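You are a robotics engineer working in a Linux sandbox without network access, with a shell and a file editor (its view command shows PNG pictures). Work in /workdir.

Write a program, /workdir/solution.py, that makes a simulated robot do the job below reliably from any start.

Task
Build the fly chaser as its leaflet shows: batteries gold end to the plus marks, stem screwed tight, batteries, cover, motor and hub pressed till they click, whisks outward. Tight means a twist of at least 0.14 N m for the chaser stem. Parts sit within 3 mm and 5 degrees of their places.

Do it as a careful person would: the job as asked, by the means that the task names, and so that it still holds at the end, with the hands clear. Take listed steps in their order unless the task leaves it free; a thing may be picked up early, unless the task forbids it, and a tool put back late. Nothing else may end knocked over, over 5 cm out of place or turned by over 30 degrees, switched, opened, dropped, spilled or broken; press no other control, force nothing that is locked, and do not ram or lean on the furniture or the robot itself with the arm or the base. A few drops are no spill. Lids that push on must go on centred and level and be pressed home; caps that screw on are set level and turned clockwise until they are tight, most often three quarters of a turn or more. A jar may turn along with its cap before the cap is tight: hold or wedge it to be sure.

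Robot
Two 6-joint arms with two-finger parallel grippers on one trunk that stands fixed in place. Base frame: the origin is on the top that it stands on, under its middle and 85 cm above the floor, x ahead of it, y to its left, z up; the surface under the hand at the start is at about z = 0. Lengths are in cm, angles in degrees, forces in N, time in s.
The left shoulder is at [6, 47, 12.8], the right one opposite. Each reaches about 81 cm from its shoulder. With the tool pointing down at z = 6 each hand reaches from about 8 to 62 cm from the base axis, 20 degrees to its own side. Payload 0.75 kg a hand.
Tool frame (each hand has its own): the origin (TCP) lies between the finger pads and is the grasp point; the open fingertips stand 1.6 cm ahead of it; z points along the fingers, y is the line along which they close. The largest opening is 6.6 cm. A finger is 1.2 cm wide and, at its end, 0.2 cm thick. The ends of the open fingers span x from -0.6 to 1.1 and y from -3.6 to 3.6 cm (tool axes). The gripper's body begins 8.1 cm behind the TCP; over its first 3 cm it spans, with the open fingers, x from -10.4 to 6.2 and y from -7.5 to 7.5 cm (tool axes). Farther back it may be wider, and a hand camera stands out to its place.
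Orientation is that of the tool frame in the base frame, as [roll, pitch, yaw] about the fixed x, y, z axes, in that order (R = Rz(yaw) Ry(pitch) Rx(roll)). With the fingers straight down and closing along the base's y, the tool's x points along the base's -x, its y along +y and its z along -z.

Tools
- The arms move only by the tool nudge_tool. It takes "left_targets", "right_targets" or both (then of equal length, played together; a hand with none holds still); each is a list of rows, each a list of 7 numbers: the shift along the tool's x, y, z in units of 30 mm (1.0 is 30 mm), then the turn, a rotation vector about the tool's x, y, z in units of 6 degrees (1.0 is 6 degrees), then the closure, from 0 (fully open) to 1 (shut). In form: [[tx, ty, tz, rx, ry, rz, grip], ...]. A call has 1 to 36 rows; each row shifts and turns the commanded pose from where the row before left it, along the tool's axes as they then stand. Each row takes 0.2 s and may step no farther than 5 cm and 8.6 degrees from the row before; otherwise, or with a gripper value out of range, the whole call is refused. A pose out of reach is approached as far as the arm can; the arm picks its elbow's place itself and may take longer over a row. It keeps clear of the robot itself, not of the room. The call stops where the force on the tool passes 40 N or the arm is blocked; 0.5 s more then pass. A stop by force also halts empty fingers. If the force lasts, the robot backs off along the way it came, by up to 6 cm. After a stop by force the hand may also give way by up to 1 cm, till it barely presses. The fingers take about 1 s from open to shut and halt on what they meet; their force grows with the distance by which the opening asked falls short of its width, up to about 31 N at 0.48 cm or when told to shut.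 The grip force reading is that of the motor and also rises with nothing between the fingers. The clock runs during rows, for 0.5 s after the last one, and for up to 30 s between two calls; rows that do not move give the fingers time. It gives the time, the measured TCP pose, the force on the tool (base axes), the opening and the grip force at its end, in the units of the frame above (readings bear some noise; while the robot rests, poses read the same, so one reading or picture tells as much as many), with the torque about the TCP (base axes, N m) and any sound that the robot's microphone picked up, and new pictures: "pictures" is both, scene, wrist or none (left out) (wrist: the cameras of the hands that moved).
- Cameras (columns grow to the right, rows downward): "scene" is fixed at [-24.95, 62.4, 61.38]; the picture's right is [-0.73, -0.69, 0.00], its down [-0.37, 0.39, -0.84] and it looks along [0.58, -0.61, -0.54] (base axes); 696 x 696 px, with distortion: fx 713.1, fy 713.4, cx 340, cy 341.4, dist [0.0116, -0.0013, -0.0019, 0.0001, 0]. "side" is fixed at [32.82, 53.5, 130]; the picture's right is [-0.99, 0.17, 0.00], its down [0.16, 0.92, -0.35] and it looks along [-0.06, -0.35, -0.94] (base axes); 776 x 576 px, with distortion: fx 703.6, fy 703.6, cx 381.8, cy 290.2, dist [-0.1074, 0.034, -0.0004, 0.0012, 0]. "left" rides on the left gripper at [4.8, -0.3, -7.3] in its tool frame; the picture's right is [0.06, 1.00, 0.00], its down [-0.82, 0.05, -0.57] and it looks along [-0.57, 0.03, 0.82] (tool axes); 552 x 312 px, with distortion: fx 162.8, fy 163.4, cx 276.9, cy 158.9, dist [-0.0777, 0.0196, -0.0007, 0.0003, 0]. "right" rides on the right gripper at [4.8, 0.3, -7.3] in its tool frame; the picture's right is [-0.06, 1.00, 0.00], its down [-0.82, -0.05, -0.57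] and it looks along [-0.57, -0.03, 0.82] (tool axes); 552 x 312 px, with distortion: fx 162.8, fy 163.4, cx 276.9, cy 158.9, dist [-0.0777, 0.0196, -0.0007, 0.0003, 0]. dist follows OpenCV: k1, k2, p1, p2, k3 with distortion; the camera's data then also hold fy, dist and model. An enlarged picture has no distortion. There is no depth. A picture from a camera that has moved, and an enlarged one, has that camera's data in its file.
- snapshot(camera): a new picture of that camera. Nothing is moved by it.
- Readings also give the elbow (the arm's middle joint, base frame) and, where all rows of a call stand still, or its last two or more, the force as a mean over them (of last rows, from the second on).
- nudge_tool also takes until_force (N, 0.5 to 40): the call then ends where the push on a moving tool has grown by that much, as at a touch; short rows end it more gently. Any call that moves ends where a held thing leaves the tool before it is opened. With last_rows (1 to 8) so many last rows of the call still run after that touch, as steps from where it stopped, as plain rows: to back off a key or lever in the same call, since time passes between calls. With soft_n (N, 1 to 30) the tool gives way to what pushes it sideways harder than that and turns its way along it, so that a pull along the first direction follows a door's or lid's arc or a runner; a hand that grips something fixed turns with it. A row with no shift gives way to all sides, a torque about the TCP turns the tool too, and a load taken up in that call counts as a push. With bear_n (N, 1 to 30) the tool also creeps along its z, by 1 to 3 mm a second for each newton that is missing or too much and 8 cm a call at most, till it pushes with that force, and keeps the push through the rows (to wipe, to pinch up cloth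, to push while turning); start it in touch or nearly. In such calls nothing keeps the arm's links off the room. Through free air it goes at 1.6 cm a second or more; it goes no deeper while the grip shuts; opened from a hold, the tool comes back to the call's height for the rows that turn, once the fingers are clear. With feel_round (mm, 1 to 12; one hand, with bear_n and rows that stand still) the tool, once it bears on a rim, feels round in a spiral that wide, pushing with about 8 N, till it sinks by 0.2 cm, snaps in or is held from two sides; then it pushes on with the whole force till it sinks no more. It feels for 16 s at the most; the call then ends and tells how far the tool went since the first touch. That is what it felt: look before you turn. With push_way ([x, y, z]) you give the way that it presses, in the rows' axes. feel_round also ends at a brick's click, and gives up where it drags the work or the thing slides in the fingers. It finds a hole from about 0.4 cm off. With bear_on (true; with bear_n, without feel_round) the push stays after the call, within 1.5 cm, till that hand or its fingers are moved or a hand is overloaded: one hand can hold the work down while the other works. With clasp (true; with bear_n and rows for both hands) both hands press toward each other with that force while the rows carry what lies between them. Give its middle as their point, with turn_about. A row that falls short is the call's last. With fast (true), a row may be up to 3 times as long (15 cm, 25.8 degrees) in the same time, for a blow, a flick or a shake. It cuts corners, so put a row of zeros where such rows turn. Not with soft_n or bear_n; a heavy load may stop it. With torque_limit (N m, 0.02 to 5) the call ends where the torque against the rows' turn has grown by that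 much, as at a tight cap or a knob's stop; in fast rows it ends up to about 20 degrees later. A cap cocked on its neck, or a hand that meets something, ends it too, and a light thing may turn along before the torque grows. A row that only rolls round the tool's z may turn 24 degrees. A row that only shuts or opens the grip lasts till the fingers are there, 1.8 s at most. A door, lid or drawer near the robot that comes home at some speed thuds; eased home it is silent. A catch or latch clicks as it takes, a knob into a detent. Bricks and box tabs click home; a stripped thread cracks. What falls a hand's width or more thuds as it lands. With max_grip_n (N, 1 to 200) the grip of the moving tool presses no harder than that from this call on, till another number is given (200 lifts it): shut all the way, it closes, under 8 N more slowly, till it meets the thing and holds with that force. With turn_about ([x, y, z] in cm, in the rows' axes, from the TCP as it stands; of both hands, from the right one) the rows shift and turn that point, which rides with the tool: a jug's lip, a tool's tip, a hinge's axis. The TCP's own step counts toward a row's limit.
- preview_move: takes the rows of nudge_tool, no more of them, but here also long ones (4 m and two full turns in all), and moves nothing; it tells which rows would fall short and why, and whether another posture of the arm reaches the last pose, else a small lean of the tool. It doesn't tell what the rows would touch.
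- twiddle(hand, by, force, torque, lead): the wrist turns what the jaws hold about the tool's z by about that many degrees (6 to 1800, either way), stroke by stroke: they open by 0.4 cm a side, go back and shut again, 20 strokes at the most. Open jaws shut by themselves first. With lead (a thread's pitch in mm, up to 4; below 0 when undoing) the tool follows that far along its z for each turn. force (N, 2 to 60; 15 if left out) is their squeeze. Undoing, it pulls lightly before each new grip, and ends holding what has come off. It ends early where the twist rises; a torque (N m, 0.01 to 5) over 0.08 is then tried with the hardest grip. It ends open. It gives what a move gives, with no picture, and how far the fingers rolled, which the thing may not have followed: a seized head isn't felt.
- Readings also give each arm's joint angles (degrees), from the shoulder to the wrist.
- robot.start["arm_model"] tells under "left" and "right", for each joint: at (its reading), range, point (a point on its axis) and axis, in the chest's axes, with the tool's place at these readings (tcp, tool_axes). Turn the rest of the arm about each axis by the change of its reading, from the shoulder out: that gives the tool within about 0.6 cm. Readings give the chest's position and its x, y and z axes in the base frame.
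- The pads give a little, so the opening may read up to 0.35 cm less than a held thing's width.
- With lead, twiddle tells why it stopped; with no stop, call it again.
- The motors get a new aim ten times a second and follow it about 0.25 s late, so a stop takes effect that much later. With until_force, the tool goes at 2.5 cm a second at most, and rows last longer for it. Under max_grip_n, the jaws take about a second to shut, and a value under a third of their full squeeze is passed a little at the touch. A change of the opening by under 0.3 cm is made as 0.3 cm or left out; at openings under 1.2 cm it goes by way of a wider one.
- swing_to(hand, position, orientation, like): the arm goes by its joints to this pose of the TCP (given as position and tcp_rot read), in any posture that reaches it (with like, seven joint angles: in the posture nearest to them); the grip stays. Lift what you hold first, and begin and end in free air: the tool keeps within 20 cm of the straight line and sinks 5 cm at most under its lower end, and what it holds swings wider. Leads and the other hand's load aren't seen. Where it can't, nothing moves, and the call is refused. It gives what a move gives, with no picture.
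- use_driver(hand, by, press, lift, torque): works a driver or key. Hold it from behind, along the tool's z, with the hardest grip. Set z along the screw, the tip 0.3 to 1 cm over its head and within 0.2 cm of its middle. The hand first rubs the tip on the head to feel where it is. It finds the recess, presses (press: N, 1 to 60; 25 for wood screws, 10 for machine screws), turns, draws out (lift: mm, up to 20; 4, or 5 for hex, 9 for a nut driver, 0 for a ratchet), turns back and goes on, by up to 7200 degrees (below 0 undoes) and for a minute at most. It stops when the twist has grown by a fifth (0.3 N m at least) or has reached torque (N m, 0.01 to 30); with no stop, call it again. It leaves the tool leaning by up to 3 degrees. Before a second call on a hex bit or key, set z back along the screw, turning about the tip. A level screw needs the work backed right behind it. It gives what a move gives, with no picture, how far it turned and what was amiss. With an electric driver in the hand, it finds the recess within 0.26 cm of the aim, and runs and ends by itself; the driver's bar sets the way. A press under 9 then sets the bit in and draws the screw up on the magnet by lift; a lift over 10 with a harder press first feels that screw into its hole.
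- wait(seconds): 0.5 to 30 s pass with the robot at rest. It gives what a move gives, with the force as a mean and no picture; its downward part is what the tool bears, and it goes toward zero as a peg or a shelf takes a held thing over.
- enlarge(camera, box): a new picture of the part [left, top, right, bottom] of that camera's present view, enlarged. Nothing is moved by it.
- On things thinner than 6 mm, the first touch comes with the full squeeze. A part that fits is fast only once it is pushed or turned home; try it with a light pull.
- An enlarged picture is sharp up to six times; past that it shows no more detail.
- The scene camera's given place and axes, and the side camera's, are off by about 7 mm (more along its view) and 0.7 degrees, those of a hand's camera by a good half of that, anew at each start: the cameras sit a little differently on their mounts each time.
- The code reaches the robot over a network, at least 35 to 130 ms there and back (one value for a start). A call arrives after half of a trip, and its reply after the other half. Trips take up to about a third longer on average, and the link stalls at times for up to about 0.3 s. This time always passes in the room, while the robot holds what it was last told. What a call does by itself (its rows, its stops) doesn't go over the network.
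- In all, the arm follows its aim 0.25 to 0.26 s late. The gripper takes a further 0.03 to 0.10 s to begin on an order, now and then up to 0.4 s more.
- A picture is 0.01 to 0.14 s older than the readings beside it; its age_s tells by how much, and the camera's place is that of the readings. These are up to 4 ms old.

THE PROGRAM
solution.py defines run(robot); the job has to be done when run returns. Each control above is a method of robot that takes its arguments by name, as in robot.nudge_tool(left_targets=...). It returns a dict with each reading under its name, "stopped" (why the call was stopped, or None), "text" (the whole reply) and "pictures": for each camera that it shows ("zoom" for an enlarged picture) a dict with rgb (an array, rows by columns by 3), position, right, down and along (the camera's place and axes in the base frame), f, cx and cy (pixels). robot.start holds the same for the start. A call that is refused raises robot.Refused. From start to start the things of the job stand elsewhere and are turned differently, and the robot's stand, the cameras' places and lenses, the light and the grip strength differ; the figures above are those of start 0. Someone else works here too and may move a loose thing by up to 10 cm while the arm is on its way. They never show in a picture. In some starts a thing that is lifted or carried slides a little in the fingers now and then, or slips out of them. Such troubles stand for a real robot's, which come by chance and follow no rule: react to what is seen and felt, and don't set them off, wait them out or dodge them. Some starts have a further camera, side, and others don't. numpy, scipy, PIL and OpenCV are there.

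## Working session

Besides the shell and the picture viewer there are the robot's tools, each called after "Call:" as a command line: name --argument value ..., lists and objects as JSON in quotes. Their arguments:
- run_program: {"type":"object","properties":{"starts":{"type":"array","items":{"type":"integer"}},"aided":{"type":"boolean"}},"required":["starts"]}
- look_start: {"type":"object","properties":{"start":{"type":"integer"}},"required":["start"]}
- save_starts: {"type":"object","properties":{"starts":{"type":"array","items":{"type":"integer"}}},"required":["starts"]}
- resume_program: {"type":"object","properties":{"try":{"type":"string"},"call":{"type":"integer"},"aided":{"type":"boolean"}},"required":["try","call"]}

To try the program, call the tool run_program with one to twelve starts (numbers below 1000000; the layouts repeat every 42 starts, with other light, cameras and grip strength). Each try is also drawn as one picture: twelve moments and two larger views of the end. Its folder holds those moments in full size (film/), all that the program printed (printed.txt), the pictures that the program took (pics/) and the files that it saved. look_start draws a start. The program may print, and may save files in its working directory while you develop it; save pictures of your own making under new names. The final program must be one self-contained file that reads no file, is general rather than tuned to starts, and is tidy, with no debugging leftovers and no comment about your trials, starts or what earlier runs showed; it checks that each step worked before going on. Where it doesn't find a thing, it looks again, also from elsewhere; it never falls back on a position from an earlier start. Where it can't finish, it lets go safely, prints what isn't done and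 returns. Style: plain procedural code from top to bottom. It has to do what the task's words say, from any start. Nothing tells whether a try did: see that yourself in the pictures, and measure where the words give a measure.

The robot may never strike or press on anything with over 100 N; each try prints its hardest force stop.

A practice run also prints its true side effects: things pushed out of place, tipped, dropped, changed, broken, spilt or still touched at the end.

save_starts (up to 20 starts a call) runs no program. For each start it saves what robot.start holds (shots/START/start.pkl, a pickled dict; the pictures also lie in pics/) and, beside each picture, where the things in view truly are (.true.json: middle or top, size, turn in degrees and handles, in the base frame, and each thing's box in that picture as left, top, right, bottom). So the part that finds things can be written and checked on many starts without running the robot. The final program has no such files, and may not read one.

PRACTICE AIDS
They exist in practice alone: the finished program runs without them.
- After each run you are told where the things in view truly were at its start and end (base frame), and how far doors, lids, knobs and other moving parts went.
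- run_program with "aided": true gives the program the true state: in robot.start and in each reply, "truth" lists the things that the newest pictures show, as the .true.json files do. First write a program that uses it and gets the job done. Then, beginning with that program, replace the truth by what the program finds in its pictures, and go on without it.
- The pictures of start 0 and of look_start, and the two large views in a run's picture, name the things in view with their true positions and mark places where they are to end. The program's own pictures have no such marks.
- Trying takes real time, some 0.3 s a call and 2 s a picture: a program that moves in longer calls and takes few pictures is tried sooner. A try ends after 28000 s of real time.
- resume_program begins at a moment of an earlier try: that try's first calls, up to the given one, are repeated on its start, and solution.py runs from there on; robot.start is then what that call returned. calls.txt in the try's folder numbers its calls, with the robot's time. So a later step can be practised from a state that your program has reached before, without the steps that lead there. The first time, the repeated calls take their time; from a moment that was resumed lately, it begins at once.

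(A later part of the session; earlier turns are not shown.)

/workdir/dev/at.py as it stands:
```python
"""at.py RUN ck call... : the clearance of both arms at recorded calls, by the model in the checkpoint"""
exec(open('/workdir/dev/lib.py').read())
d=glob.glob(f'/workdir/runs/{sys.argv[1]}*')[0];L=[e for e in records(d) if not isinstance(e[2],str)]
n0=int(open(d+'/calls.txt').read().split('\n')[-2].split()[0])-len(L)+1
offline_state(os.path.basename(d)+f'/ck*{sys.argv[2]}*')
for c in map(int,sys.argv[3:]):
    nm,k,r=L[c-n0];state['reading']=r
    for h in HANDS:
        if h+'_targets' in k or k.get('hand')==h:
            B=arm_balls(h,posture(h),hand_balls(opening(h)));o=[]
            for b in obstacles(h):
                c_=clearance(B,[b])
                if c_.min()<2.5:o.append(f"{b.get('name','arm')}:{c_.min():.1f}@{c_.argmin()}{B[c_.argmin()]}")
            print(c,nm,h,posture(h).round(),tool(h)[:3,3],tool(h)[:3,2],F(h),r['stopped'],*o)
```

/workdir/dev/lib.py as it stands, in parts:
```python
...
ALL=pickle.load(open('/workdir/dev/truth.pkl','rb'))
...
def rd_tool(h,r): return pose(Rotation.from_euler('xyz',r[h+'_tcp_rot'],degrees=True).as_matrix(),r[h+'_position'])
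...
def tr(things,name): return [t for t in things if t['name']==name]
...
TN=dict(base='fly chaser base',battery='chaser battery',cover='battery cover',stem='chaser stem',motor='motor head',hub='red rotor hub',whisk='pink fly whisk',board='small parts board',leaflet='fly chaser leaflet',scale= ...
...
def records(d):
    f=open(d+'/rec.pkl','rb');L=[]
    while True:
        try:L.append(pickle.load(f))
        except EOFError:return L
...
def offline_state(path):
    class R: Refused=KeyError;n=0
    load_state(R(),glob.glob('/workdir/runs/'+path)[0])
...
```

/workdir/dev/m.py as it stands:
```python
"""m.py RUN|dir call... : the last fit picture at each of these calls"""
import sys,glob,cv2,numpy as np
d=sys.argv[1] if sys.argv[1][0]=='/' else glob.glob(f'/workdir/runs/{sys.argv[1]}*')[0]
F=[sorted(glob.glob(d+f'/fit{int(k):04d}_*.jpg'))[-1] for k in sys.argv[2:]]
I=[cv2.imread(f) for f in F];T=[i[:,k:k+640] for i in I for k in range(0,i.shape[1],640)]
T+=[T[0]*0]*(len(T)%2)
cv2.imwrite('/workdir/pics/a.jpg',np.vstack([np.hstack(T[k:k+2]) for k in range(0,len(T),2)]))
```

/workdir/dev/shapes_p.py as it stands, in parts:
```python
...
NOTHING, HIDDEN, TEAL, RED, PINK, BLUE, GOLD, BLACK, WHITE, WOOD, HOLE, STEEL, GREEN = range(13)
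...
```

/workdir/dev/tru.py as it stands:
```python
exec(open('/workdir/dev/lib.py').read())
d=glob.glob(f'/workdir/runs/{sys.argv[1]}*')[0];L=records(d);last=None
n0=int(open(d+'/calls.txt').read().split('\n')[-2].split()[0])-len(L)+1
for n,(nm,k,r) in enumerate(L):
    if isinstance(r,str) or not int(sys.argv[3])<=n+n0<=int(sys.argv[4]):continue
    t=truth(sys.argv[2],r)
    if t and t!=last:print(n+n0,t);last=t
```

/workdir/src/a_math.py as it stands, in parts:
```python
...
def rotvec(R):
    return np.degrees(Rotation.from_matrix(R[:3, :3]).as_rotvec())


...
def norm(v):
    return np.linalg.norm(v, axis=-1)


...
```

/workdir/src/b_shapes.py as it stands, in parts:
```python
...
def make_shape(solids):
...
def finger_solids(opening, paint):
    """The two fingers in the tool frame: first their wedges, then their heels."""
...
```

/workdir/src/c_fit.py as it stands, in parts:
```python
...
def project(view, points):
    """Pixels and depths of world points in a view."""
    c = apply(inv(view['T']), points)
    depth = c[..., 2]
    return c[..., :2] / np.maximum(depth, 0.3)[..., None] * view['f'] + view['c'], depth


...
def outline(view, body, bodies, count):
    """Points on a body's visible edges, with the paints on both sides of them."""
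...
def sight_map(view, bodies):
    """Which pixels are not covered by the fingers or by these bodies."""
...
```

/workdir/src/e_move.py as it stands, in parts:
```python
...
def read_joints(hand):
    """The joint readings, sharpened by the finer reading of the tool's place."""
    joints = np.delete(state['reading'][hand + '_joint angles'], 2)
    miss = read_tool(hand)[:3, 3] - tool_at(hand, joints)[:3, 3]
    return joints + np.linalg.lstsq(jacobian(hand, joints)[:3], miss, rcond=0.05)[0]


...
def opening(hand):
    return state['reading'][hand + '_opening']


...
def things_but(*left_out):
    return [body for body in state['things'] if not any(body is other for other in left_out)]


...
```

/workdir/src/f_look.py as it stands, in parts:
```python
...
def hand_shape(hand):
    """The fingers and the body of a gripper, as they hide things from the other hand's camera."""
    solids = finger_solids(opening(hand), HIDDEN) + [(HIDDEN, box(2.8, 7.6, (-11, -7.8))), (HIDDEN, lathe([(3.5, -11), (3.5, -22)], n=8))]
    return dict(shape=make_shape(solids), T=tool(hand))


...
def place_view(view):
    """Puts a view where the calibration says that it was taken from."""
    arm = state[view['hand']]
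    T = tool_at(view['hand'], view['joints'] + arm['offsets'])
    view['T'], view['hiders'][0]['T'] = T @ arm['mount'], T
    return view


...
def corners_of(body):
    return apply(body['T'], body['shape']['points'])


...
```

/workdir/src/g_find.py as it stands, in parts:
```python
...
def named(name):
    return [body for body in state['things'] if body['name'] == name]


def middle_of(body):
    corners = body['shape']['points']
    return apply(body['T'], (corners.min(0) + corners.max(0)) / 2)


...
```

View /workdir/pics/a.jpg

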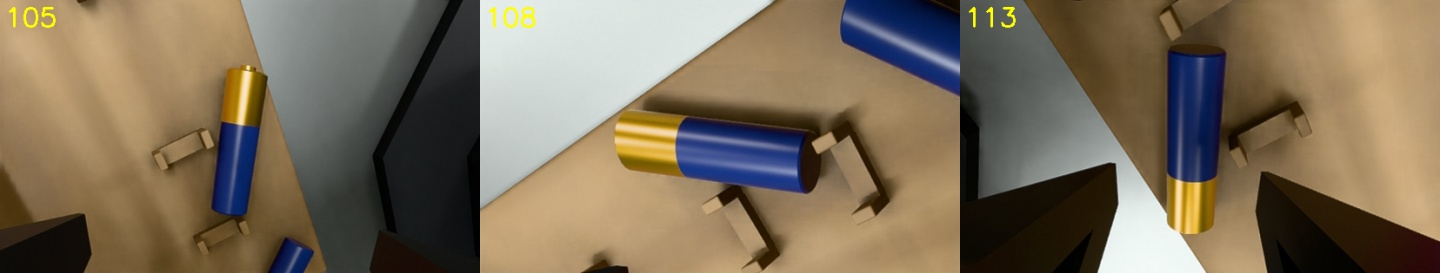

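```bash
cd /workdir; awk '$1>=810 && $1<=1050' runs/045_start2/log.txt | cut -c1-240; python dev/tru.py 045_start2 motor 815 1000 | head -30; python dev/at.py 045_start2 '08*stem' 826 827 828 899 900 | cut -c1-300
```

```text
816 motor    m0.74 d[-0.34  0.45  0.21] yaw 90 tilt 89/90
816 misfit [  9.27  -9.29 -13.23] 89.83
816 plan left 9.69 [0.18 0.55 2.5 ] [-0.31 -0.95  0.  ] 1.8
822 hover 0.9 [-0.04 -0.05  0.09  0.09  0.42  0.93]
826 creep 185:10,22 20:5,-5 -6:-1,-12 [-0.02 -0.11  0.07]
826 at [ 0.01  0.1  -0.07  0.22 -0.13 -0.02]
827 shut 3.19 32.8
828 nudge_tool {'stopped': 'stopped in row 6 (left hand): the held thing left the tool; the commanded pose is now the '}
828 TROUBLE the motor slipped out of the fingers
876 chaser 0.67 [ 0.08  0.08  0.08  1.54 -0.35  2.39]
876 again whisk[31. 38.  3.]0.74 whisk[38. 38.  3.]0.86 hub[30. -7.  1.]0.77 motor[43. 11.  3.]0.80
886 motor    m0.89 d[-0.46  1.02  0.17] yaw 100 tilt 90/90
886 misfit [  8.44  -9.6  -13.16] 90.14
886 plan left 8.15 [-0.07  0.71  2.25] [ 0.1  -0.97 -0.21] 1.8
892 hover 0.85 [ 0.13 -0.05  0.04 -0.54 -0.95 -0.2 ]
898 creep 185:11,10 74:6,1 63:3,0 47:2,0 13:3,-6 [ 0.05 -0.09  0.19]
898 at [-0.05  0.08 -0.19  0.17 -0.1  -0.62]
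899 shut 3.18 32.9
900 nudge_tool {'stopped': 'stopped in row 6 (left hand): the held thing left the tool; the commanded pose is now the '}
900 TROUBLE the motor slipped out of the fingers
940 chaser 0.65 [ 0.02  0.03  0.   -0.06  0.18 -0.85]
940 again whisk[31. 38.  3.]0.74 whisk[38. 38.  3.]0.86 hub[30. -7.  1.]0.77 motor[46. 19.  2.]0.83
950 motor    m0.80 d[ 2.59  8.27 -0.68] yaw 84 tilt 92/90
950 misfit [ 13.94  -2.46 -13.85] 91.86
950 plan left 17.65 [-0.59  1.02  2.5 ] [ 0.5  -0.87  0.  ] 1.8
955 hover 0.87 [-0.08 -0.    0.11 -0.72 -2.03  0.35]
961 creep 156:13,7 83:8,-2 44:-12,-6 25:-23,-6 13:-26,2 [-0.14 -0.1   0.15]
961 at [ 0.1   0.13 -0.15 -0.92 -1.3  -1.15]
962 shut 3.19 32.6
965 held 0.7 [-0.06  0.12  0.02 -1.27 -0.8   0.4 ]
969 held 0.81 [ 0.02 -0.01 -0.02  0.84 -0.33  0.03]
972 cmp 0.79 0.81 held [ 0.    0.    0.02 -0.13 -0.31  0.29] on [ 0.01 -0.04 -0.25  0.1   0.04  0.01]
979 cmp 0.83 0.63 held [-0.    0.02 -0.02 -0.03  0.77  0.68] on [-0.13  0.03  0.08  2.19 -0.77  0.12]
983 cmp 0.83 0.24 held [-0.    0.    0.01 -0.16  0.23  0.01] on [ 0.02 -0.08 -0.17  0.4  -0.07  0.06]
983 TROUBLE the motor and the stem do not show as they should
1041 chaser 0.5 [ 0.78  0.1  -0.79 -4.93  6.04 -4.93]
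1041 again whisk[31. 38.  3.]0.74 whisk[38. 38.  3.]0.86 hub[30. -7.  1.]0.77 motor[27.  1.  3.]0.81
1046 swing_to {'stopped': 'stopped (left hand): the force on the tool passed its limit at 40 N (the readings are from'}
1046 TROUBLE the left arm was stopped on its way
815 [([43.4, 10.5, 2.4], -117.0, 90)]
827 [([43.5, 10.6, 2.4], -117.0, 90)]
828 [([43.3, 11.1, 2.4], -108.0, 90)]
899 [([43.2, 11.3, 2.5], -106.0, 91)]
900 [([46.3, 18.4, 1.7], -123.0, 90)]
962 [([46.4, 18.5, 1.7], -123.0, 90)]
963 [([46.4, 18.6, 6.4], -123.0, 90)]
964 [([46.5, 18.6, 6.4], -123.0, 90)]
966 [([44.7, 9.1, 26.6], -83.0, 42)]
967 [([29.5, 19.2, 25.3], -51.0, 2)]
970 [([30.0, 19.2, 22.1], -50.0, 1)]
971 [([30.0, 19.3, 22.1], -50.0, 1)]
973 [([30.1, 19.3, 22.1], -50.0, 1)]
975 [([30.1, 19.3, 22.0], -50.0, 1)]
980 [([29.3, 18.0, 20.6], -50.0, 1)]
981 [([29.3, 18.0, 20.7], -50.0, 1)]
984 [([29.2, 18.0, 20.7], -50.0, 1)]
985 [([29.2, 18.0, 20.6], -50.0, 0)]
986 [([29.2, 18.0, 25.0], -50.0, 0)]
987 [([25.4, 7.6, 18.5], -68.0, 34)]
988 [([16.0, -5.5, 16.7], -104.0, 56)]
989 [([3.2, -17.1, 22.3], -135.0, 59)]
990 [([18.2, -10.1, 13.9], -125.0, 72)]
991 [([27.7, 0.9, 7.8], -121.0, 90)]
992 [([26.5, 0.5, 2.9], -123.0, 91)]
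993 [([26.9, 0.7, 2.5], -122.0, 90)]
994 [([27.0, 0.9, 2.7], -122.0, 91)]
995 [([27.0, 1.0, 2.4], -122.0, 90)]
826 nudge_tool left [44. 38. 71.  0. 70. 18.] [42.95 11.    3.18] [ 0.   -0.01 -1.  ] [-1.0, 0.8, 1.4] None table:1.6@39[43.39 13.78  1.67  0.1 ] board:0.7@39[43.39 13.78  1.67  0.1 ] leaflet:1.7@95[51.43  8.24 14.03  1.9 ] motor:0.7@8[42.02  8.22  2.76  0.26]
827 nudge_tool left [44. 38. 71.  1. 70. 18.] [42.95 11.    3.17] [ 0.   -0.01 -1.  ] [-2.1, 1.6, 2.5] None table:1.6@39[42.94 12.87  1.66  0.1 ] board:0.7@39[42.94 12.87  1.66  0.1 ] leaflet:1.6@95[51.44  8.27 14.01  1.9 ] motor:-0.3@8[42.47  9.12  2.74  0.26]
828 nudge_tool left [44. 35. 66.  0. 78. 18.] [42.97 10.94  8.15] [ 0.   -0.01 -1.  ] [2.3, -1.8, 0.6] stopped in row 6 (left hand): the held thing left the tool; the commanded pose is now the measured one motor:2.2@36[43.38 10.83  6.68  0.1 ]
899 nudge_tool left [  43.   45.   59.    3.   87. -155.] [42.47 11.68  2.93] [-0.18  0.09 -0.98] [-4.3, 3.6, -0.7] None table:1.2@39[42.49  9.96  1.26  0.1 ] board:0.3@39[42.49  9.96  1.26  0.1 ] motor:-0.8@47[42.65  9.66  2.26  0.26]
900 nudge_tool left [  43.   43.   53.    3.   95. -154.] [42.74 11.44  8.42] [-0.16  0.08 -0.98] [-1.1, 0.9, 0.8] stopped in row 6 (left hand): the held thing left the tool; the commanded pose is now the measured one motor:2.3@39[43.27 11.21  6.81  0.1 ]
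```

```bash
cd /workdir; python dev/m.py 045_start2 972 979 983
```

```text
(no output)
```

View /workdir/pics/a.jpg

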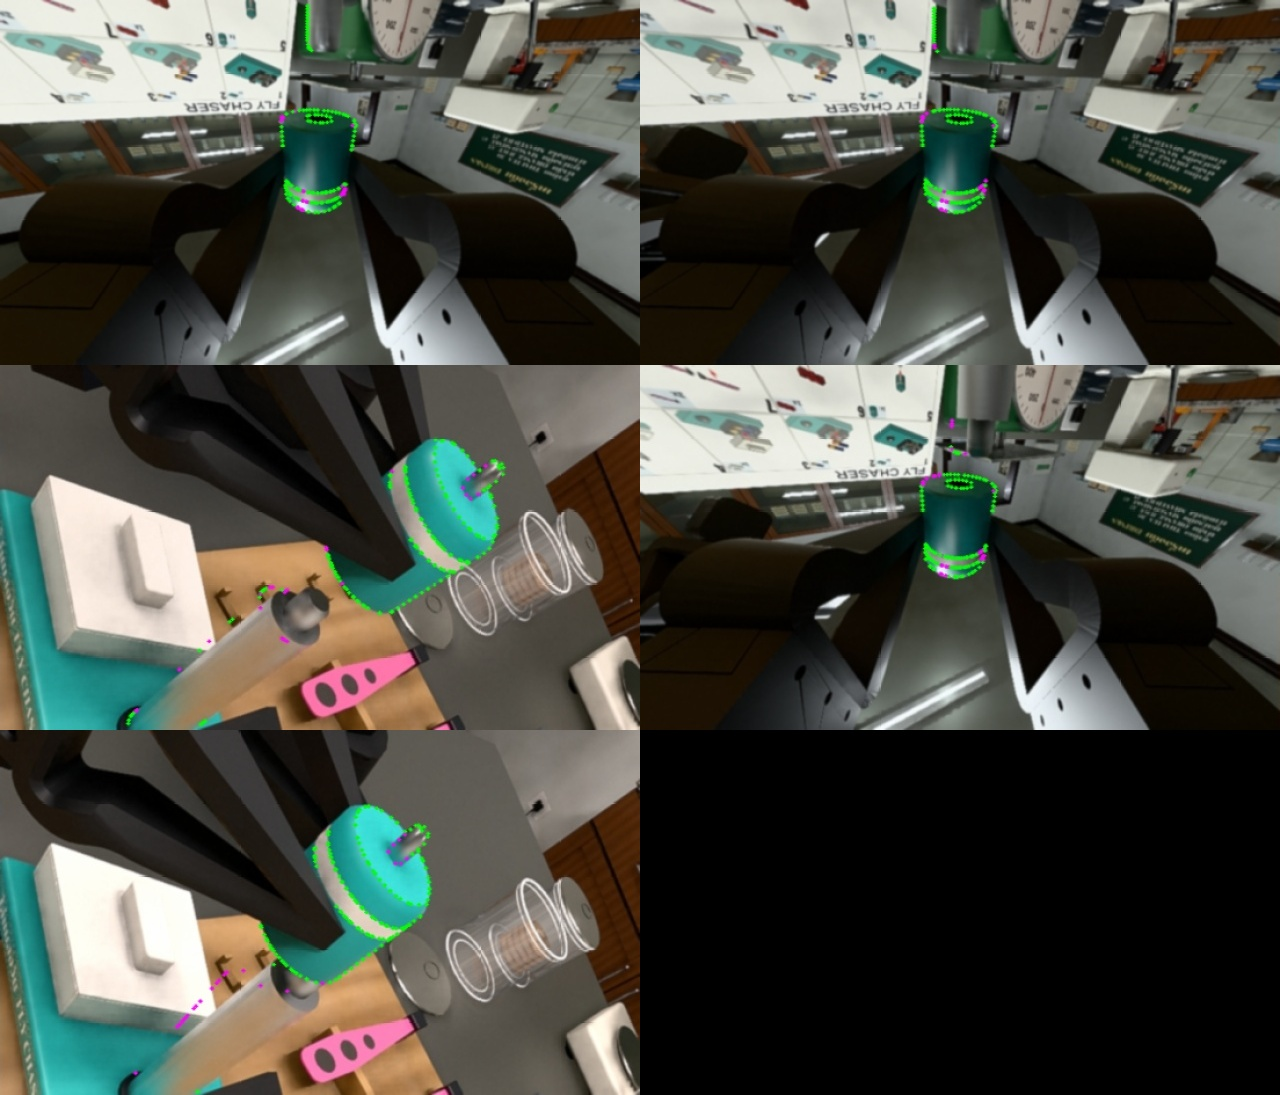

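```bash
cd /workdir; ls runs/045_start2/ck*; awk '$1>=640 && $1<=812' runs/045_start2/log.txt | grep -v "creep\|twist" | cut -c1-200 | tail -22; python dev/tru.py 045_start2 base 600 1000 | tail -8;python dev/tru.py 045_start2 stem 780 1000 | tail -8; python - <<'E'
exec(open('/workdir/dev/lib.py').read())
for c in sorted(glob.glob('runs/045_start2/ck_0[789]*')):
    offline_state(c[5:])
    print(c,*[f"{b['name']}{middle_of(b)}{rotvec(b['T'])}" for b in state['things'] if b['name'] in('base','stem')])
E
```

```text
runs/045_start2/ck_0101_stock.pkl
runs/045_start2/ck_0437_battery.pkl
runs/045_start2/ck_0496_battery.pkl
runs/045_start2/ck_0517_battery.pkl
runs/045_start2/ck_0558_battery.pkl
runs/045_start2/ck_0582_cover.pkl
runs/045_start2/ck_0621_cover.pkl
runs/045_start2/ck_0647_stem.pkl
runs/045_start2/ck_0735_stem.pkl
runs/045_start2/ck_0808_stem.pkl
runs/045_start2/ck_0963_motor.pkl
runs/045_start2/ck_1332_motor.pkl
runs/045_start2/ck_1397_motor.pkl
646 shut 2.04 33.0
650 held 0.52 [ 0.2  -0.09 -0.16  0.32  0.48  1.57]
654 held 0.52 [ 0.   -0.    0.02 -0.06  0.1   0.38]
657 cmp 0.58 0.91 held [-0.    0.01 -0.01 -0.07 -0.01  0.32] on [ 0.01 -0.09  0.06 -0.74 -0.43 -0.44]
664 cmp 0.63 0.85 held [ 0.01 -0.   -0.03  0.12 -0.04 -0.5 ] on [-0.03 -0.03  0.1  -1.57  1.25 -0.46]
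668 cmp 0.61 0.85 held [-0.01 -0.    0.03  0.09  0.01 -0.42] on [-0.    0.02 -0.03  0.08  0.07 -0.12]
686 cmp 0.6 0.82 held [-0.18  0.07 -0.61 -0.67 -1.68  0.63] on [-0.    0.05 -0.08 -0.03 -0.02  0.01]
686 misfit [-0.14  0.08  1.27] 3.52
690 held 0.51 [-0.31 -0.08 -0.21  0.48 -2.72 -0.48]
694 cmp 0.62 0.81 held [-0.18  0.1  -0.05 -0.65 -0.85  0.65] on [-0.01 -0.01  0.07  0.21  0.16  0.21]
713 cmp 0.59 0.82 held [-0.13 -0.03 -0.65  0.18 -1.98 -0.11] on [ 0.02  0.   -0.02 -0.16 -0.32 -0.2 ]
713 misfit [-0.04  0.34  1.31] 3.75
717 held 0.56 [-0.09 -0.01 -0.09  0.25 -0.87 -0.5 ]
721 cmp 0.61 0.82 held [-0.02  0.01  0.   -0.29 -0.06  0.7 ] on [-0.01 -0.05  0.03 -0.2   0.13  0.21]
733 cmp 0.6 0.86 held [-0.   -0.01 -0.   -0.08 -0.03  0.33] on [-0.03  0.01  0.01  0.16  0.02 -0.1 ]
733 misfit [ 0.03 -0.    0.79] 0.38
746 stem     m0.53 d[-8.   17.97  3.16] yaw -82 tilt 1/0
746 misfit [ 0.05 -0.1   0.35] 2.16
752 hover 0.57 [ 0.02  0.05  0.16 -0.03  0.26  0.01]
757 at [ 0.01  0.05 -0.13 -0.43  0.15  0.31]
804 nudge_tool {'stopped': 'stopped in row 30 (left hand): the torque grew by the amount asked; the commanded pose is '}
808 HOME stem [([30.0, 19.3, 10.1], -29.0, 0)]
600 [([25.6, 20.8, 2.9], -24.0, 0)]
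762 [([25.6, 20.9, 2.9], -23.0, 0)]
769 [([25.7, 21.0, 2.9], -22.0, 0)]
784 [([25.7, 21.0, 2.9], -22.0, 1)]
785 [([25.7, 21.0, 2.9], -22.0, 0)]
785 [([30.0, 19.3, 10.3], -165.0, 0)]
789 [([29.9, 19.3, 10.3], -165.0, 0)]
790 [([30.0, 19.3, 10.2], -14.0, 0)]
791 [([30.0, 19.3, 10.2], -16.0, 0)]
797 [([30.0, 19.3, 10.2], 135.0, 0)]
798 [([30.0, 19.3, 10.2], 133.0, 0)]
803 [([30.0, 19.3, 10.2], 134.0, 0)]
804 [([30.0, 19.3, 10.1], -29.0, 0)]
runs/045_start2/ck_0735_stem.pkl base[25.48 21.17  3.11][ -1.92  -0.16 -24.01] stem[29.76 19.57 11.09][  -1.17   -2.77 -145.48]
runs/045_start2/ck_0808_stem.pkl base[25.48 21.17  3.11][ -1.92  -0.16 -24.01] stem[29.75 19.22 10.81][ 0.1  -0.28  8.75]
runs/045_start2/ck_0963_motor.pkl base[25.56 21.22  3.2 ][ -0.43  -0.06 -22.48] stem[29.89 19.53 10.34][-0.42  0.08 13.52]
```

```bash
cd /workdir; cat > /tmp/t.py <<'E'
exec(open('/workdir/dev/lib.py').read())
offline_state('045_start2/ck_0963*')
L=[e for e in records('runs/045_start2') if not isinstance(e[2],str)]
def view_at(n):
    r=L[n][2];state['reading']=L[n-1][2] if 'left_position' not in r else r
    k=n
    while 'left_position' not in L[k][2]:k-=1
    state['reading']=L[k][2];hand=L[n][1]['camera'];shot=r['pictures']['zoom']
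    view = dict(hand=hand, joints=read_joints(hand), f=shot['f'], c=np.array([shot['cx'], shot['cy']]),
                rgb=cv2.GaussianBlur(cv2.imdecode(shot['rgb'],-1).astype(np.float32), (0, 0), 0.7), maps={},
                hiders=[dict(shape=make_shape(finger_solids(opening(hand), HIDDEN))), hand_shape(OTHER[hand])])
    return dict(place_view(view), open=sight_map(view, []))
st=named('stem')[0]
for n in (972,978,979):
    v=view_at(n);print(n,v['hand'],v['T'][:3,3])
    print(' alone',len(outline(v,st,[st],260)['px']))
    for b in things_but(st)+v['hiders']:
        if b.get('name') in('zone','table','trunk'):continue
        print('  ',b.get('name'),len(outline(v,st,[st,b],260)['px']),end='')
    print()
E
python /tmp/t.py
```

```text
972 left [22.01 15.87 16.96]
 alone 31
   board 31   base 31   leaflet 31   scale 31   printer 31   whisk 31   whisk 31   battery 31   battery 31   hub 31   cover 31   motor 31   None 31   None 31
978 left [22.01 15.93 16.89]
 alone 45
   board 45   base 45   leaflet 45   scale 45   printer 45   whisk 45   whisk 45   battery 45   battery 45   hub 45   cover 45   motor 45   None 45   None 45
979 right [35.24  1.29 31.35]
 alone 66
   board 73   base 66   leaflet 66   scale 66   printer 66   whisk 66   whisk 66   battery 66   battery 66   hub 66   cover 67   motor 66   None 66   None 66
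```

```bash
cd /workdir; cat >> /tmp/t.py <<'E'
l=outline(v,st,[st],260);im=bgr(v).copy()
for p in project(v,corners_of(st))[0]:cv2.circle(im,tuple(p.round().astype(int)),1,(0,255,255),-1)
for p in l['px']:cv2.circle(im,tuple(p.round().astype(int)),1,(255,0,255),-1)
print(l['spacing'],np.unique(l['edge'],return_counts=True),st['T'],len(st['shape']['planes'][0]))
cv2.imwrite('pics/a.jpg',cv2.resize(im,None,fx=1.6,fy=1.6))
E
python /tmp/t.py | tail -8
```

```text
   board 45   base 45   leaflet 45   scale 45   printer 45   whisk 45   whisk 45   battery 45   battery 45   hub 45   cover 45   motor 45   None 45   None 45
979 right [35.24  1.29 31.35]
 alone 66
   board 73   base 66   leaflet 66   scale 66   printer 66   whisk 66   whisk 66   battery 66   battery 66   hub 66   cover 67   motor 66   None 66   None 66
2.734395349844089 (array([ 10,  11,  12,  14,  19,  25,  28,  34,  36,  42,  44,  45,  74,  75,  77,  78,  82,  85, 180, 259]), array([36,  1,  1,  1,  1,  2,  6,  2,  1,  1,  1,  1,  2,  2,  2,  2,  1,  1,  1,  1])) [[ 0.98 -0.23 -0.   29.91]
 [ 0.24  0.95  0.   19.51]
 [-0.01 -0.01  1.    3.65]
 [ 0.    0.    0.    1.  ]] 34
```

View /workdir/pics/a.jpg

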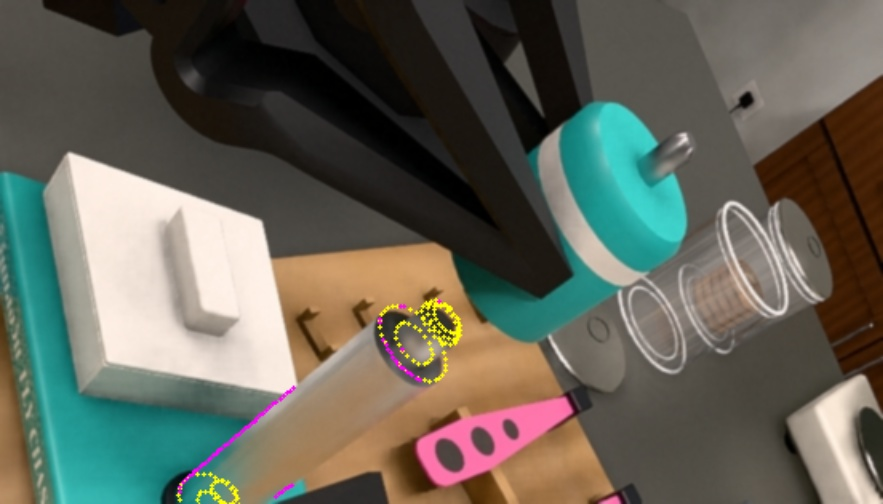

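```bash
cd /workdir; cat > dev/jumps.py <<'E'
"""jumps.py RUN...: things that moved while no hand was near"""
exec(open('/workdir/dev/lib.py').read())
for d in sorted(sum([glob.glob(f'/workdir/runs/{a}*') for a in sys.argv[1:]],[])):
    if not os.path.exists(d+'/rec.pkl'):continue
    try:L=[e for e in records(d) if not isinstance(e[2],str)]
    except Exception as e:continue
    last={};tools=None
    for n,(nm,k,r) in enumerate(L):
        prev=tools
        if 'left_position' in r:tools=np.array([r[h+'_position'] for h in HANDS])
        now={}
        for t in r.get('truth',[]):now.setdefault(t['name'],[]).append(np.array(t['centre']))
        for name,cs in now.items():
            if name in last and len(last[name])==len(cs) and prev is not None:
                for c in cs:
                    j=min(last[name],key=lambda o:norm(o-c))
                    if norm(j-c)>1.5 and min(norm(prev-j).min(),norm(tools-c).min())>9:print(d[-12:],n,nm,name,j,c,'tools',tools.ravel())
            if len(cs)>=len(last.get(name,[])):last[name]=cs
E
python dev/jumps.py 0 | cut -c1-200 | head -30
```

```text
s/020_start0 25 nudge_tool pink fly whisk [34.  30.1  2. ] [40.1 30.3  2. ] tools [ 25.85   2.09   4.65  23.6  -37.42  30.12]
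s/020_start0 25 nudge_tool pink fly whisk [40.9 15.7  2.3] [45.6 15.3  2.3] tools [ 25.85   2.09   4.65  23.6  -37.42  30.12]
s/020_start0 25 nudge_tool chaser battery [23.6 29.5  1.5] [29.2 31.1  1.5] tools [ 25.85   2.09   4.65  23.6  -37.42  30.12]
s/020_start0 25 nudge_tool battery cover [ 21.8 -13.8   2.8] [ 23.7 -12.3   2.8] tools [ 25.85   2.09   4.65  23.6  -37.42  30.12]
s/020_start0 25 nudge_tool chaser stem [ 37.9 -14.    7.5] [ 39.7 -14.    7.5] tools [ 25.85   2.09   4.65  23.6  -37.42  30.12]
s/020_start0 25 nudge_tool small parts board [32.6  1.1  1.6] [35.8  1.5  1.6] tools [ 25.85   2.09   4.65  23.6  -37.42  30.12]
s/020_start0 35 nudge_tool pink fly whisk [42.7 30.8  2. ] [43.9 31.8  2. ] tools [ 28.87   3.69   4.68  23.56 -37.45  30.11]
s/020_start0 35 nudge_tool pink fly whisk [47.8 15.6  2.3] [49.2 16.8  2.3] tools [ 28.87   3.69   4.68  23.56 -37.45  30.11]
s/020_start0 35 nudge_tool battery cover [ 25.2 -11.3   2.8] [ 27.3 -10.7   2.8] tools [ 28.87   3.69   4.68  23.56 -37.45  30.11]
s/020_start0 35 nudge_tool chaser stem [ 41.1 -13.4   7.5] [ 43.3 -12.3   7.5] tools [ 28.87   3.69   4.68  23.56 -37.45  30.11]
s/020_start0 35 nudge_tool motor head [ 48.4 -15.    1.7] [ 50.4 -15.1   1.8] tools [ 28.87   3.69   4.68  23.56 -37.45  30.11]
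s/020_start0 35 nudge_tool red rotor hub [ 31.8 -20.8   1.6] [ 34.2 -20.    1.6] tools [ 28.87   3.69   4.68  23.56 -37.45  30.11]
s/020_start0 35 nudge_tool small parts board [37.6  2.2  1.6] [39.4  3.2  1.6] tools [ 28.87   3.69   4.68  23.56 -37.45  30.11]
s/020_start0 35 nudge_tool fly chaser leaflet [59.5 -9.6 13.3] [61.3 -9.5 13.3] tools [ 28.87   3.69   4.68  23.56 -37.45  30.11]
s/020_start0 43 swing_to market dial scale pan [58.4 22.7 20.3] [60.8 22.6 20.3] tools [ 26.69   4.96  18.87  23.55 -37.46  30.11]
s/045_start2 1175 swing_to fly chaser base [26.1 21.3  2.9] [26.7 16.5  2.9] tools [ 29.29  11.06  11.51  23.31 -37.38  30.13]
s/045_start2 1175 swing_to chaser battery [22.7 21.1  4.1] [26.8 19.9  4.1] tools [ 29.29  11.06  11.51  23.31 -37.38  30.13]
s/045_start2 1175 swing_to chaser battery [22.7 21.1  4.1] [23.9 18.4  4.1] tools [ 29.29  11.06  11.51  23.31 -37.38  30.13]
s/045_start2 1175 swing_to battery cover [23.4 22.5  5. ] [25.3 19.1  5. ] tools [ 29.29  11.06  11.51  23.31 -37.38  30.13]
s/045_start2 1176 swing_to fly chaser base [26.7 16.5  2.9] [28.2 17.3  2.9] tools [ 29.27  23.26  22.26  23.31 -37.38  30.13]
s/045_start2 1194 swing_to fly chaser base [28.2 17.3  2.9] [25.2 13.5  2.9] tools [ 26.76   0.75  15.94  23.28 -37.49  30.02]
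s/045_start2 1194 swing_to chaser battery [25.  18.5  4.1] [26.8 16.5  4.1] tools [ 26.76   0.75  15.94  23.28 -37.49  30.02]
s/045_start2 1194 swing_to chaser battery [25.  18.5  4.1] [23.6 16.5  4.1] tools [ 26.76   0.75  15.94  23.28 -37.49  30.02]
s/045_start2 1194 swing_to battery cover [26.2 19.6  5. ] [25.2 16.5  5. ] tools [ 26.76   0.75  15.94  23.28 -37.49  30.02]
s/045_start2 1232 swing_to fly chaser base [25.1 13.5  2.9] [25.   4.9  2.9] tools [ 25.67  -0.16  13.6   23.3  -37.43  30.07]
s/045_start2 1232 swing_to pink fly whisk [31.1 37.6  2.4] [30.1 35.9  2.4] tools [ 25.67  -0.16  13.6   23.3  -37.43  30.07]
s/045_start2 1232 swing_to pink fly whisk [37.6 37.7  2.4] [36.6 36.   2.4] tools [ 25.67  -0.16  13.6   23.3  -37.43  30.07]
s/045_start2 1232 swing_to chaser battery [26.8 16.5  4.1] [28.3  5.6  4.2] tools [ 25.67  -0.16  13.6   23.3  -37.43  30.07]
s/045_start2 1232 swing_to chaser battery [26.8 16.5  4.1] [26.3  8.1  4.1] tools [ 25.67  -0.16  13.6   23.3  -37.43  30.07]
s/045_start2 1232 swing_to battery cover [25.2 16.5  5. ] [27.3  6.9  5. ] tools [ 25.67  -0.16  13.6   23.3  -37.43  30.07]
```

```bash
cd /workdir; cat > /tmp/t2.py <<'E'
exec(open('/workdir/dev/lib.py').read())
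for d in sorted(glob.glob('/workdir/runs/04[5]*')):
    L=[e for e in records(d) if not isinstance(e[2],str)]
    seq=[]
    for n,(nm,k,r) in enumerate(L):
        h=next((h for h in HANDS if h+'_targets' in k),None)
        if nm=='nudge_tool' and len(k[h+'_targets'])==1 and norm(k[h+'_targets'][0][:3])>0 and abs(k[h+'_targets'][0][5])<.2:
            if not seq:
                p=next(L[j][2] for j in range(n-1,0,-1) if 'left_force' in L[j][2]);f0=np.array(p[h+'_force']);z0=np.array(p[h+'_position'])
            z=rd_tool(h,r)[:3,2];seq.append(-(np.array(r[h+'_force'])-f0)@z)
        else:
            if len(seq)>2 and nm=='nudge_tool' and k[h+'_targets'][0][6]==1 and norm(k[h+'_targets'][0][:6])==0:print(d[-7:],n,np.round(seq).astype(int))
            seq=[]
E
python /tmp/t2.py
```

```text
start13 120 [-1  0 -1]
start13 224 [ 0 -1  0  0 -1]
start13 365 [-2  0  1  2  4  1  3]
start13 987 [ 1 -1  0 -1]
start13 1013 [1 1 1]
start13 1155 [0 1 1 1 1 1 1]
start13 1302 [-1 -1 -1]
start13 1425 [-1 -1 -2]
_start2 188 [2 3 4 3]
_start2 436 [ 1  1  0 13 19 25]
_start2 581 [-1  1  1  2  2]
_start2 646 [-2  2  2  4  3  5  5]
_start2 827 [-1 -1 -2]
_start2 899 [ 0 -4 -1  0  0 -1]
_start2 962 [1 2 3 5 5]
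_start2 1331 [ 2 12 19 26 33 36 38 35 41]
_start2 1396 [1 5 5 5 3 3]
_start2 1423 [-1 -2 -1 -1]
start24 119 [4 5 5 5]
start31 120 [5 5 5 3]
start31 189 [-1 -1 -1]
start31 304 [ 2  2 -2 -1 -2]
start31 427 [0 2 0]
start31 614 [1 1 0]
```

```bash
cd /workdir; cat dev/sub.py; python - <<'E'
exec(open('/workdir/dev/lib.py').read())
L=[e for e in records('runs/045_start24') if not isinstance(e[2],str)]
for n in (177,178,179,181,182):print(n,L[n][2]['right_position'],L[n][2]['right_joint angles'])
print(L[178][2]['text'][:600])
for s in range(42):
    th=ALL[s];f=lambda n:' '.join(f"({t['centre'][0]:.0f},{t['centre'][1]:.0f},{t['centre'][2]:.1f}|{t['yaw']:.0f},{t['tilt']})" for t in tr(th,TN[n]))
    print(s,'B',f('base'),'b',*[f"({t['centre'][0]:.0f},{t['centre'][1]:.0f},{t['centre'][2]:.1f})" for t in tr(th,TN['battery'])],'c',f('cover'),'m',f('motor'),'h',f('hub'),'w',*[f"({t['centre'][0]:.0f},{t['centre'][1]:.0f},{t['centre'][2]:.1f}|{t['tilt']})" for t in tr(th,TN['whisk'])])
E
```

```text
def sub(f,a,b,n=1):
    f='/workdir/src/'+f+'.py' if '/' not in f else f
    s=open(f).read();assert s.count(a)>=1,(f,a);open(f,'w').write(s.replace(a,b) if n==0 else s.replace(a,b,n))
177 [24.55, -37.0, 30.23] [28.3, -27.8, 0.0, 102.2, 0.0, 102.9, 26.8]
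178 [24.55, -37.01, 30.23] [28.3, -27.8, 0.0, 102.2, 0.0, 102.9, 26.8]
179 [24.55, -37.01, 30.23] [28.3, -27.8, 0.0, 102.2, 0.0, 102.9, 26.8]
181 [24.55, -37.01, 30.23] [28.3, -27.8, 0.0, 102.2, 0.0, 102.9, 26.8]
182 [24.54, -37.01, 30.23] [28.3, -27.8, 0.0, 102.2, 0.0, 102.9, 26.8]
t: 185.3
left_position: [36.99, 40.73, 10.11]
left_tcp_rot: [161.8, 9.1, -177.7]
left_force: [-2.9, 1.3, 8.0]
left_ft_torque: [-0.45, -1.24, -0.16]
left_opening: 2.2
left_grip_force: 0.1
left_joint angles: [24.1, -2.8, 0.0, 121.0, -22.7, 63.9, 38.3]
left_elbow: [10.09, 45.19, 43.11]
right_position: [24.55, -37.01, 30.23]
right_tcp_rot: [178.8, 2.4, -178.6]
right_force: [0.9, 1.0, -0.5]
right_ft_torque: [0.04, -0.04, -0.04]
right_opening: 6.61
right_grip_force: 0.0
right_joint angles: [28.3, -27.8, 0.0, 102.2, 0.0, 102.9, 26.8]
right_elbow: [-1.68, -51.11, 42.1]
left joints allow a turn about t
0 B (23,-0,2.8|-18,2) b (23,29,1.5) (49,34,0.7) c (22,-14,2.8|-156,0) m (46,-15,1.6|20,90) h (30,-22,1.6|-155,0) w (33,30,2.0|90) (40,16,2.3|1)
1 B (22,5,2.9|179,0) b (23,39,1.5) (28,43,1.3) c (29,-14,2.8|31,0) m (38,-5,2.4|-137,90) h (17,-21,1.4|84,11) w (26,27,1.9|14) (32,42,0.8|12)
2 B (26,21,2.9|-24,0) b (23,46,1.5) (22,40,1.5) c (26,0,2.8|-89,0) m (44,10,2.4|-117,90) h (29,-7,1.6|36,0) w (32,37,2.4|0) (38,38,2.4|0)
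3 B (27,13,2.9|12,0) b (28,26,1.5) (22,38,1.4) c (27,-9,2.8|-113,0) m (42,-4,2.4|-111,90) h (34,-24,1.6|27,0) w (32,27,2.4|0) (40,18,1.2|9)
4 B (20,8,2.7|-156,4) b (26,19,1.5) (21,38,1.2) c (34,-23,2.8|160,0) m (37,6,2.5|113,90) h (24,-20,1.6|-15,0) w (32,27,2.4|0) (42,34,0.6|9)
5 B (30,18,2.9|-132,0) b (48,46,0.7) (22,34,1.5) c (26,-3,2.8|2,0) m (39,-5,2.4|166,90) h (23,-14,1.6|149,0) w (32,37,2.4|0) (39,37,2.4|0)
6 B (25,11,2.9|169,0) b (30,28,1.5) (38,37,1.5) c (20,-11,2.7|58,9) m (41,6,2.4|164,90) h (32,-14,1.6|176,0) w (41,23,1.6|72) (19,26,1.2|90)
7 B (21,-13,2.7|165,2) b (37,30,0.7) (45,21,1.3) c (25,-32,2.8|-12,0) m (40,-24,2.4|-165,90) h (36,-34,1.6|-90,0) w (25,21,1.3|3) (39,17,2.4|0)
8 B (16,10,2.8|32,4) b (17,27,1.5) (22,23,1.5) c (25,-11,2.8|-95,0) m (34,8,2.4|-116,90) h (23,-24,1.6|36,0) w (27,27,2.4|0) (34,27,2.4|0)
9 B (22,8,2.9|-61,0) b (20,38,0.7) (37,31,1.5) c (24,-9,2.8|150,0) m (40,-19,2.4|-180,90) h (34,-20,1.6|-19,0) w (33,27,2.4|0) (44,28,1.8|90)
10 B (28,4,2.9|-71,0) b (22,34,1.5) (11,33,0.7) c (15,-12,2.7|56,9) m (35,-18,2.4|-136,90) h (19,-25,1.6|-47,0) w (42,24,1.2|178) (30,26,2.4|0)
11 B (24,6,2.9|57,0) b (22,35,1.5) (19,25,0.7) c (30,-10,2.8|146,0) m (46,-26,1.7|-43,90) h (30,-21,1.6|-69,0) w (32,27,2.4|0) (42,27,2.0|10)
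12 B (35,-4,2.9|-173,0) b (33,9,1.5) (15,17,0.7) c (20,-18,2.7|24,10) m (47,-27,1.6|13,90) h (32,-30,1.6|-110,0) w (36,17,2.0|90) (41,31,1.2|178)
13 B (31,6,2.9|44,0) b (22,30,1.5) (24,39,1.2) c (23,-9,2.8|28,0) m (46,-23,1.9|-51,99) h (32,-12,1.6|-120,0) w (32,23,2.4|0) (44,27,0.8|12)
14 B (35,14,2.9|9,0) b (26,38,0.7) (27,23,1.5) c (26,-16,2.8|-177,0) m (48,-17,1.7|-18,90) h (20,-22,0.8|87,0) w (38,29,0.8|5) (20,35,0.4|9)
15 B (27,20,2.9|170,0) b (26,46,1.5) (27,30,1.5) c (27,-0,2.8|77,0) m (42,-13,2.4|88,90) h (30,-15,1.6|-49,0) w (33,35,2.4|2) (39,37,2.4|0)
16 B (36,0,2.9|-98,0) b (14,20,0.7) (45,28,0.7) c (23,-19,2.8|176,0) m (42,-28,2.4|94,90) h (31,-28,1.6|91,0) w (28,20,1.2|9) (20,27,0.8|12)
17 B (30,14,2.9|125,0) b (43,25,1.5) (15,28,0.7) c (21,-5,2.8|50,0) m (45,-14,2.2|-78,76) h (28,-17,1.6|86,0) w (27,44,1.0|10) (39,32,2.4|0)
18 B (30,2,2.9|115,0) b (23,35,0.7) (25,22,1.7) c (23,-16,2.8|-27,0) m (40,5,2.4|-134,90) h (23,-25,1.6|140,0) w (32,22,2.4|0) (44,20,0.9|12)
19 B (22,19,2.8|-179,2) b (18,45,0.7) (21,28,1.5) c (26,-3,2.8|-27,0) m (40,1,2.4|-171,90) h (25,-18,1.6|27,0) w (31,41,1.2|20) (35,30,2.4|0)
20 B (22,3,2.8|-164,2) b (21,28,1.5) (37,41,0.7) c (23,-12,2.8|-165,0) m (40,-14,2.4|122,90) h (26,-22,1.6|-62,0) w (23,39,0.6|7) (41,22,0.8|5)
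21 B (22,17,2.9|123,0) b (35,53,0.7) (15,31,0.7) c (26,2,2.8|81,0) m (42,-3,2.4|121,90) h (30,-7,1.6|-179,0) w (32,34,2.4|2) (46,40,1.2|90)
22 B (34,21,2.9|-6,0) b (17,36,0.7) (25,32,1.9) c (30,2,2.8|33,0) m (40,9,2.5|126,90) h (29,-13,1.6|-113,0) w (32,41,1.9|4) (39,37,2.4|0)
23 B (25,6,2.8|-172,1) b (41,19,1.5) (20,25,1.3) c (20,-9,2.7|57,9) m (40,-17,2.4|53,90) h (20,-25,1.4|-164,14) w (25,20,1.5|15) (43,30,1.5|1)
24 B (30,10,2.9|100,0) b (34,44,0.7) (21,30,1.5) c (30,-12,2.8|-161,0) m (40,-24,2.5|127,90) h (33,-24,1.6|-137,0) w (32,27,2.4|0) (39,27,2.4|0)
25 B (29,10,2.9|-139,0) b (27,29,1.5) (20,27,0.7) c (35,-16,2.8|-168,0) m (45,-24,2.3|-71,78) h (26,-15,1.6|124,0) w (32,27,2.4|0) (39,27,2.4|0)
26 B (24,6,2.9|120,0) b (44,29,1.3) (24,18,1.5) c (27,-10,2.8|-89,0) m (40,2,2.4|-130,90) h (29,-24,1.6|-90,0) w (32,27,2.4|1) (38,27,2.4|0)
27 B (20,1,2.8|-107,7) b (21,15,1.5) (25,21,1.7) c (29,-15,2.8|-84,0) m (43,-23,2.4|-135,90) h (31,-24,1.6|55,0) w (31,18,2.4|0) (41,18,2.4|5)
28 B (27,4,2.9|-179,0) b (50,23,0.7) (22,30,1.5) c (24,-11,2.8|-162,0) m (47,-9,1.6|0,90) h (31,-24,1.6|-163,0) w (32,28,2.2|5) (39,27,2.4|0)
29 B (24,-8,2.8|15,1) b (26,36,1.5) (16,28,0.7) c (34,-22,2.8|-77,0) m (43,-15,2.4|113,90) h (23,-21,1.6|172,0) w (32,27,2.4|0) (24,17,0.8|5)
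30 B (21,5,2.8|-45,5) b (22,31,1.5) (31,29,1.5) c (20,-24,2.5|88,6) m (47,-11,1.7|16,90) h (32,-10,1.6|26,0) w (44,30,0.8|6) (39,37,1.0|13)
31 B (33,7,2.9|139,0) b (24,36,1.5) (27,26,1.5) c (30,-8,2.8|-117,0) m (42,-20,2.4|131,90) h (32,-21,1.6|-19,0) w (32,27,2.4|0) (43,25,0.8|5)
32 B (33,-1,2.9|89,0) b (18,28,0.7) (21,20,1.5) c (24,-19,2.8|1,0) m (41,-3,2.4|-176,90) h (29,-33,1.6|26,0) w (32,17,2.4|0) (40,18,2.3|1)
33 B (34,12,2.9|-171,0) b (51,20,0.7) (28,33,1.5) c (32,-9,2.8|-95,0) m (40,-22,2.4|-142,90) h (30,-19,1.6|-115,0) w (32,28,2.4|0) (20,26,0.8|12)
34 B (16,-1,2.7|-172,2) b (22,39,0.7) (21,28,1.5) c (29,-18,2.8|41,0) m (37,-17,2.4|172,90) h (15,-17,1.3|54,15) w (30,36,0.8|12) (37,22,1.2|9)
35 B (21,3,2.7|15,3) b (20,32,1.4) (23,26,1.5) c (21,-10,2.8|20,0) m (36,-21,2.4|133,90) h (28,-27,1.0|19,90) w (32,27,2.4|0) (39,27,2.4|0)
36 B (31,8,2.9|-80,0) b (30,36,1.5) (27,23,1.5) c (21,-25,2.5|3,6) m (39,-4,2.5|165,90) h (33,-25,1.6|-9,0) w (32,27,2.4|0) (39,19,1.5|11)
37 B (25,15,2.9|58,0) b (27,44,1.5) (33,38,1.5) c (26,0,2.8|-90,0) m (41,7,2.4|-96,90) h (28,-12,1.6|-87,0) w (20,45,0.5|10) (42,47,0.4|9)
38 B (21,7,2.8|134,5) b (21,29,1.5) (50,17,0.7) c (29,-15,2.8|-91,0) m (43,-6,2.5|40,90) h (26,-28,1.6|-21,0) w (33,29,1.5|3) (41,24,2.3|1)
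39 B (29,7,2.9|-5,0) b (21,26,1.5) (29,17,1.5) c (24,-14,2.8|-26,0) m (45,-27,2.2|-54,76) h (32,-22,1.6|-148,0) w (33,32,0.9|13) (44,25,1.4|90)
40 B (22,11,2.8|-10,2) b (27,36,1.5) (25,22,1.9) c (29,-9,2.8|-3,0) m (39,-23,2.4|-166,90) h (28,-27,1.0|165,90) w (32,27,2.4|0) (41,21,2.0|90)
41 B (22,5,2.9|131,0) b (21,20,1.5) (27,21,1.5) c (20,-21,2.6|113,8) m (38,-24,2.4|173,90) h (35,-15,1.6|166,0) w (32,27,2.4|0) (42,25,1.2|9)
```

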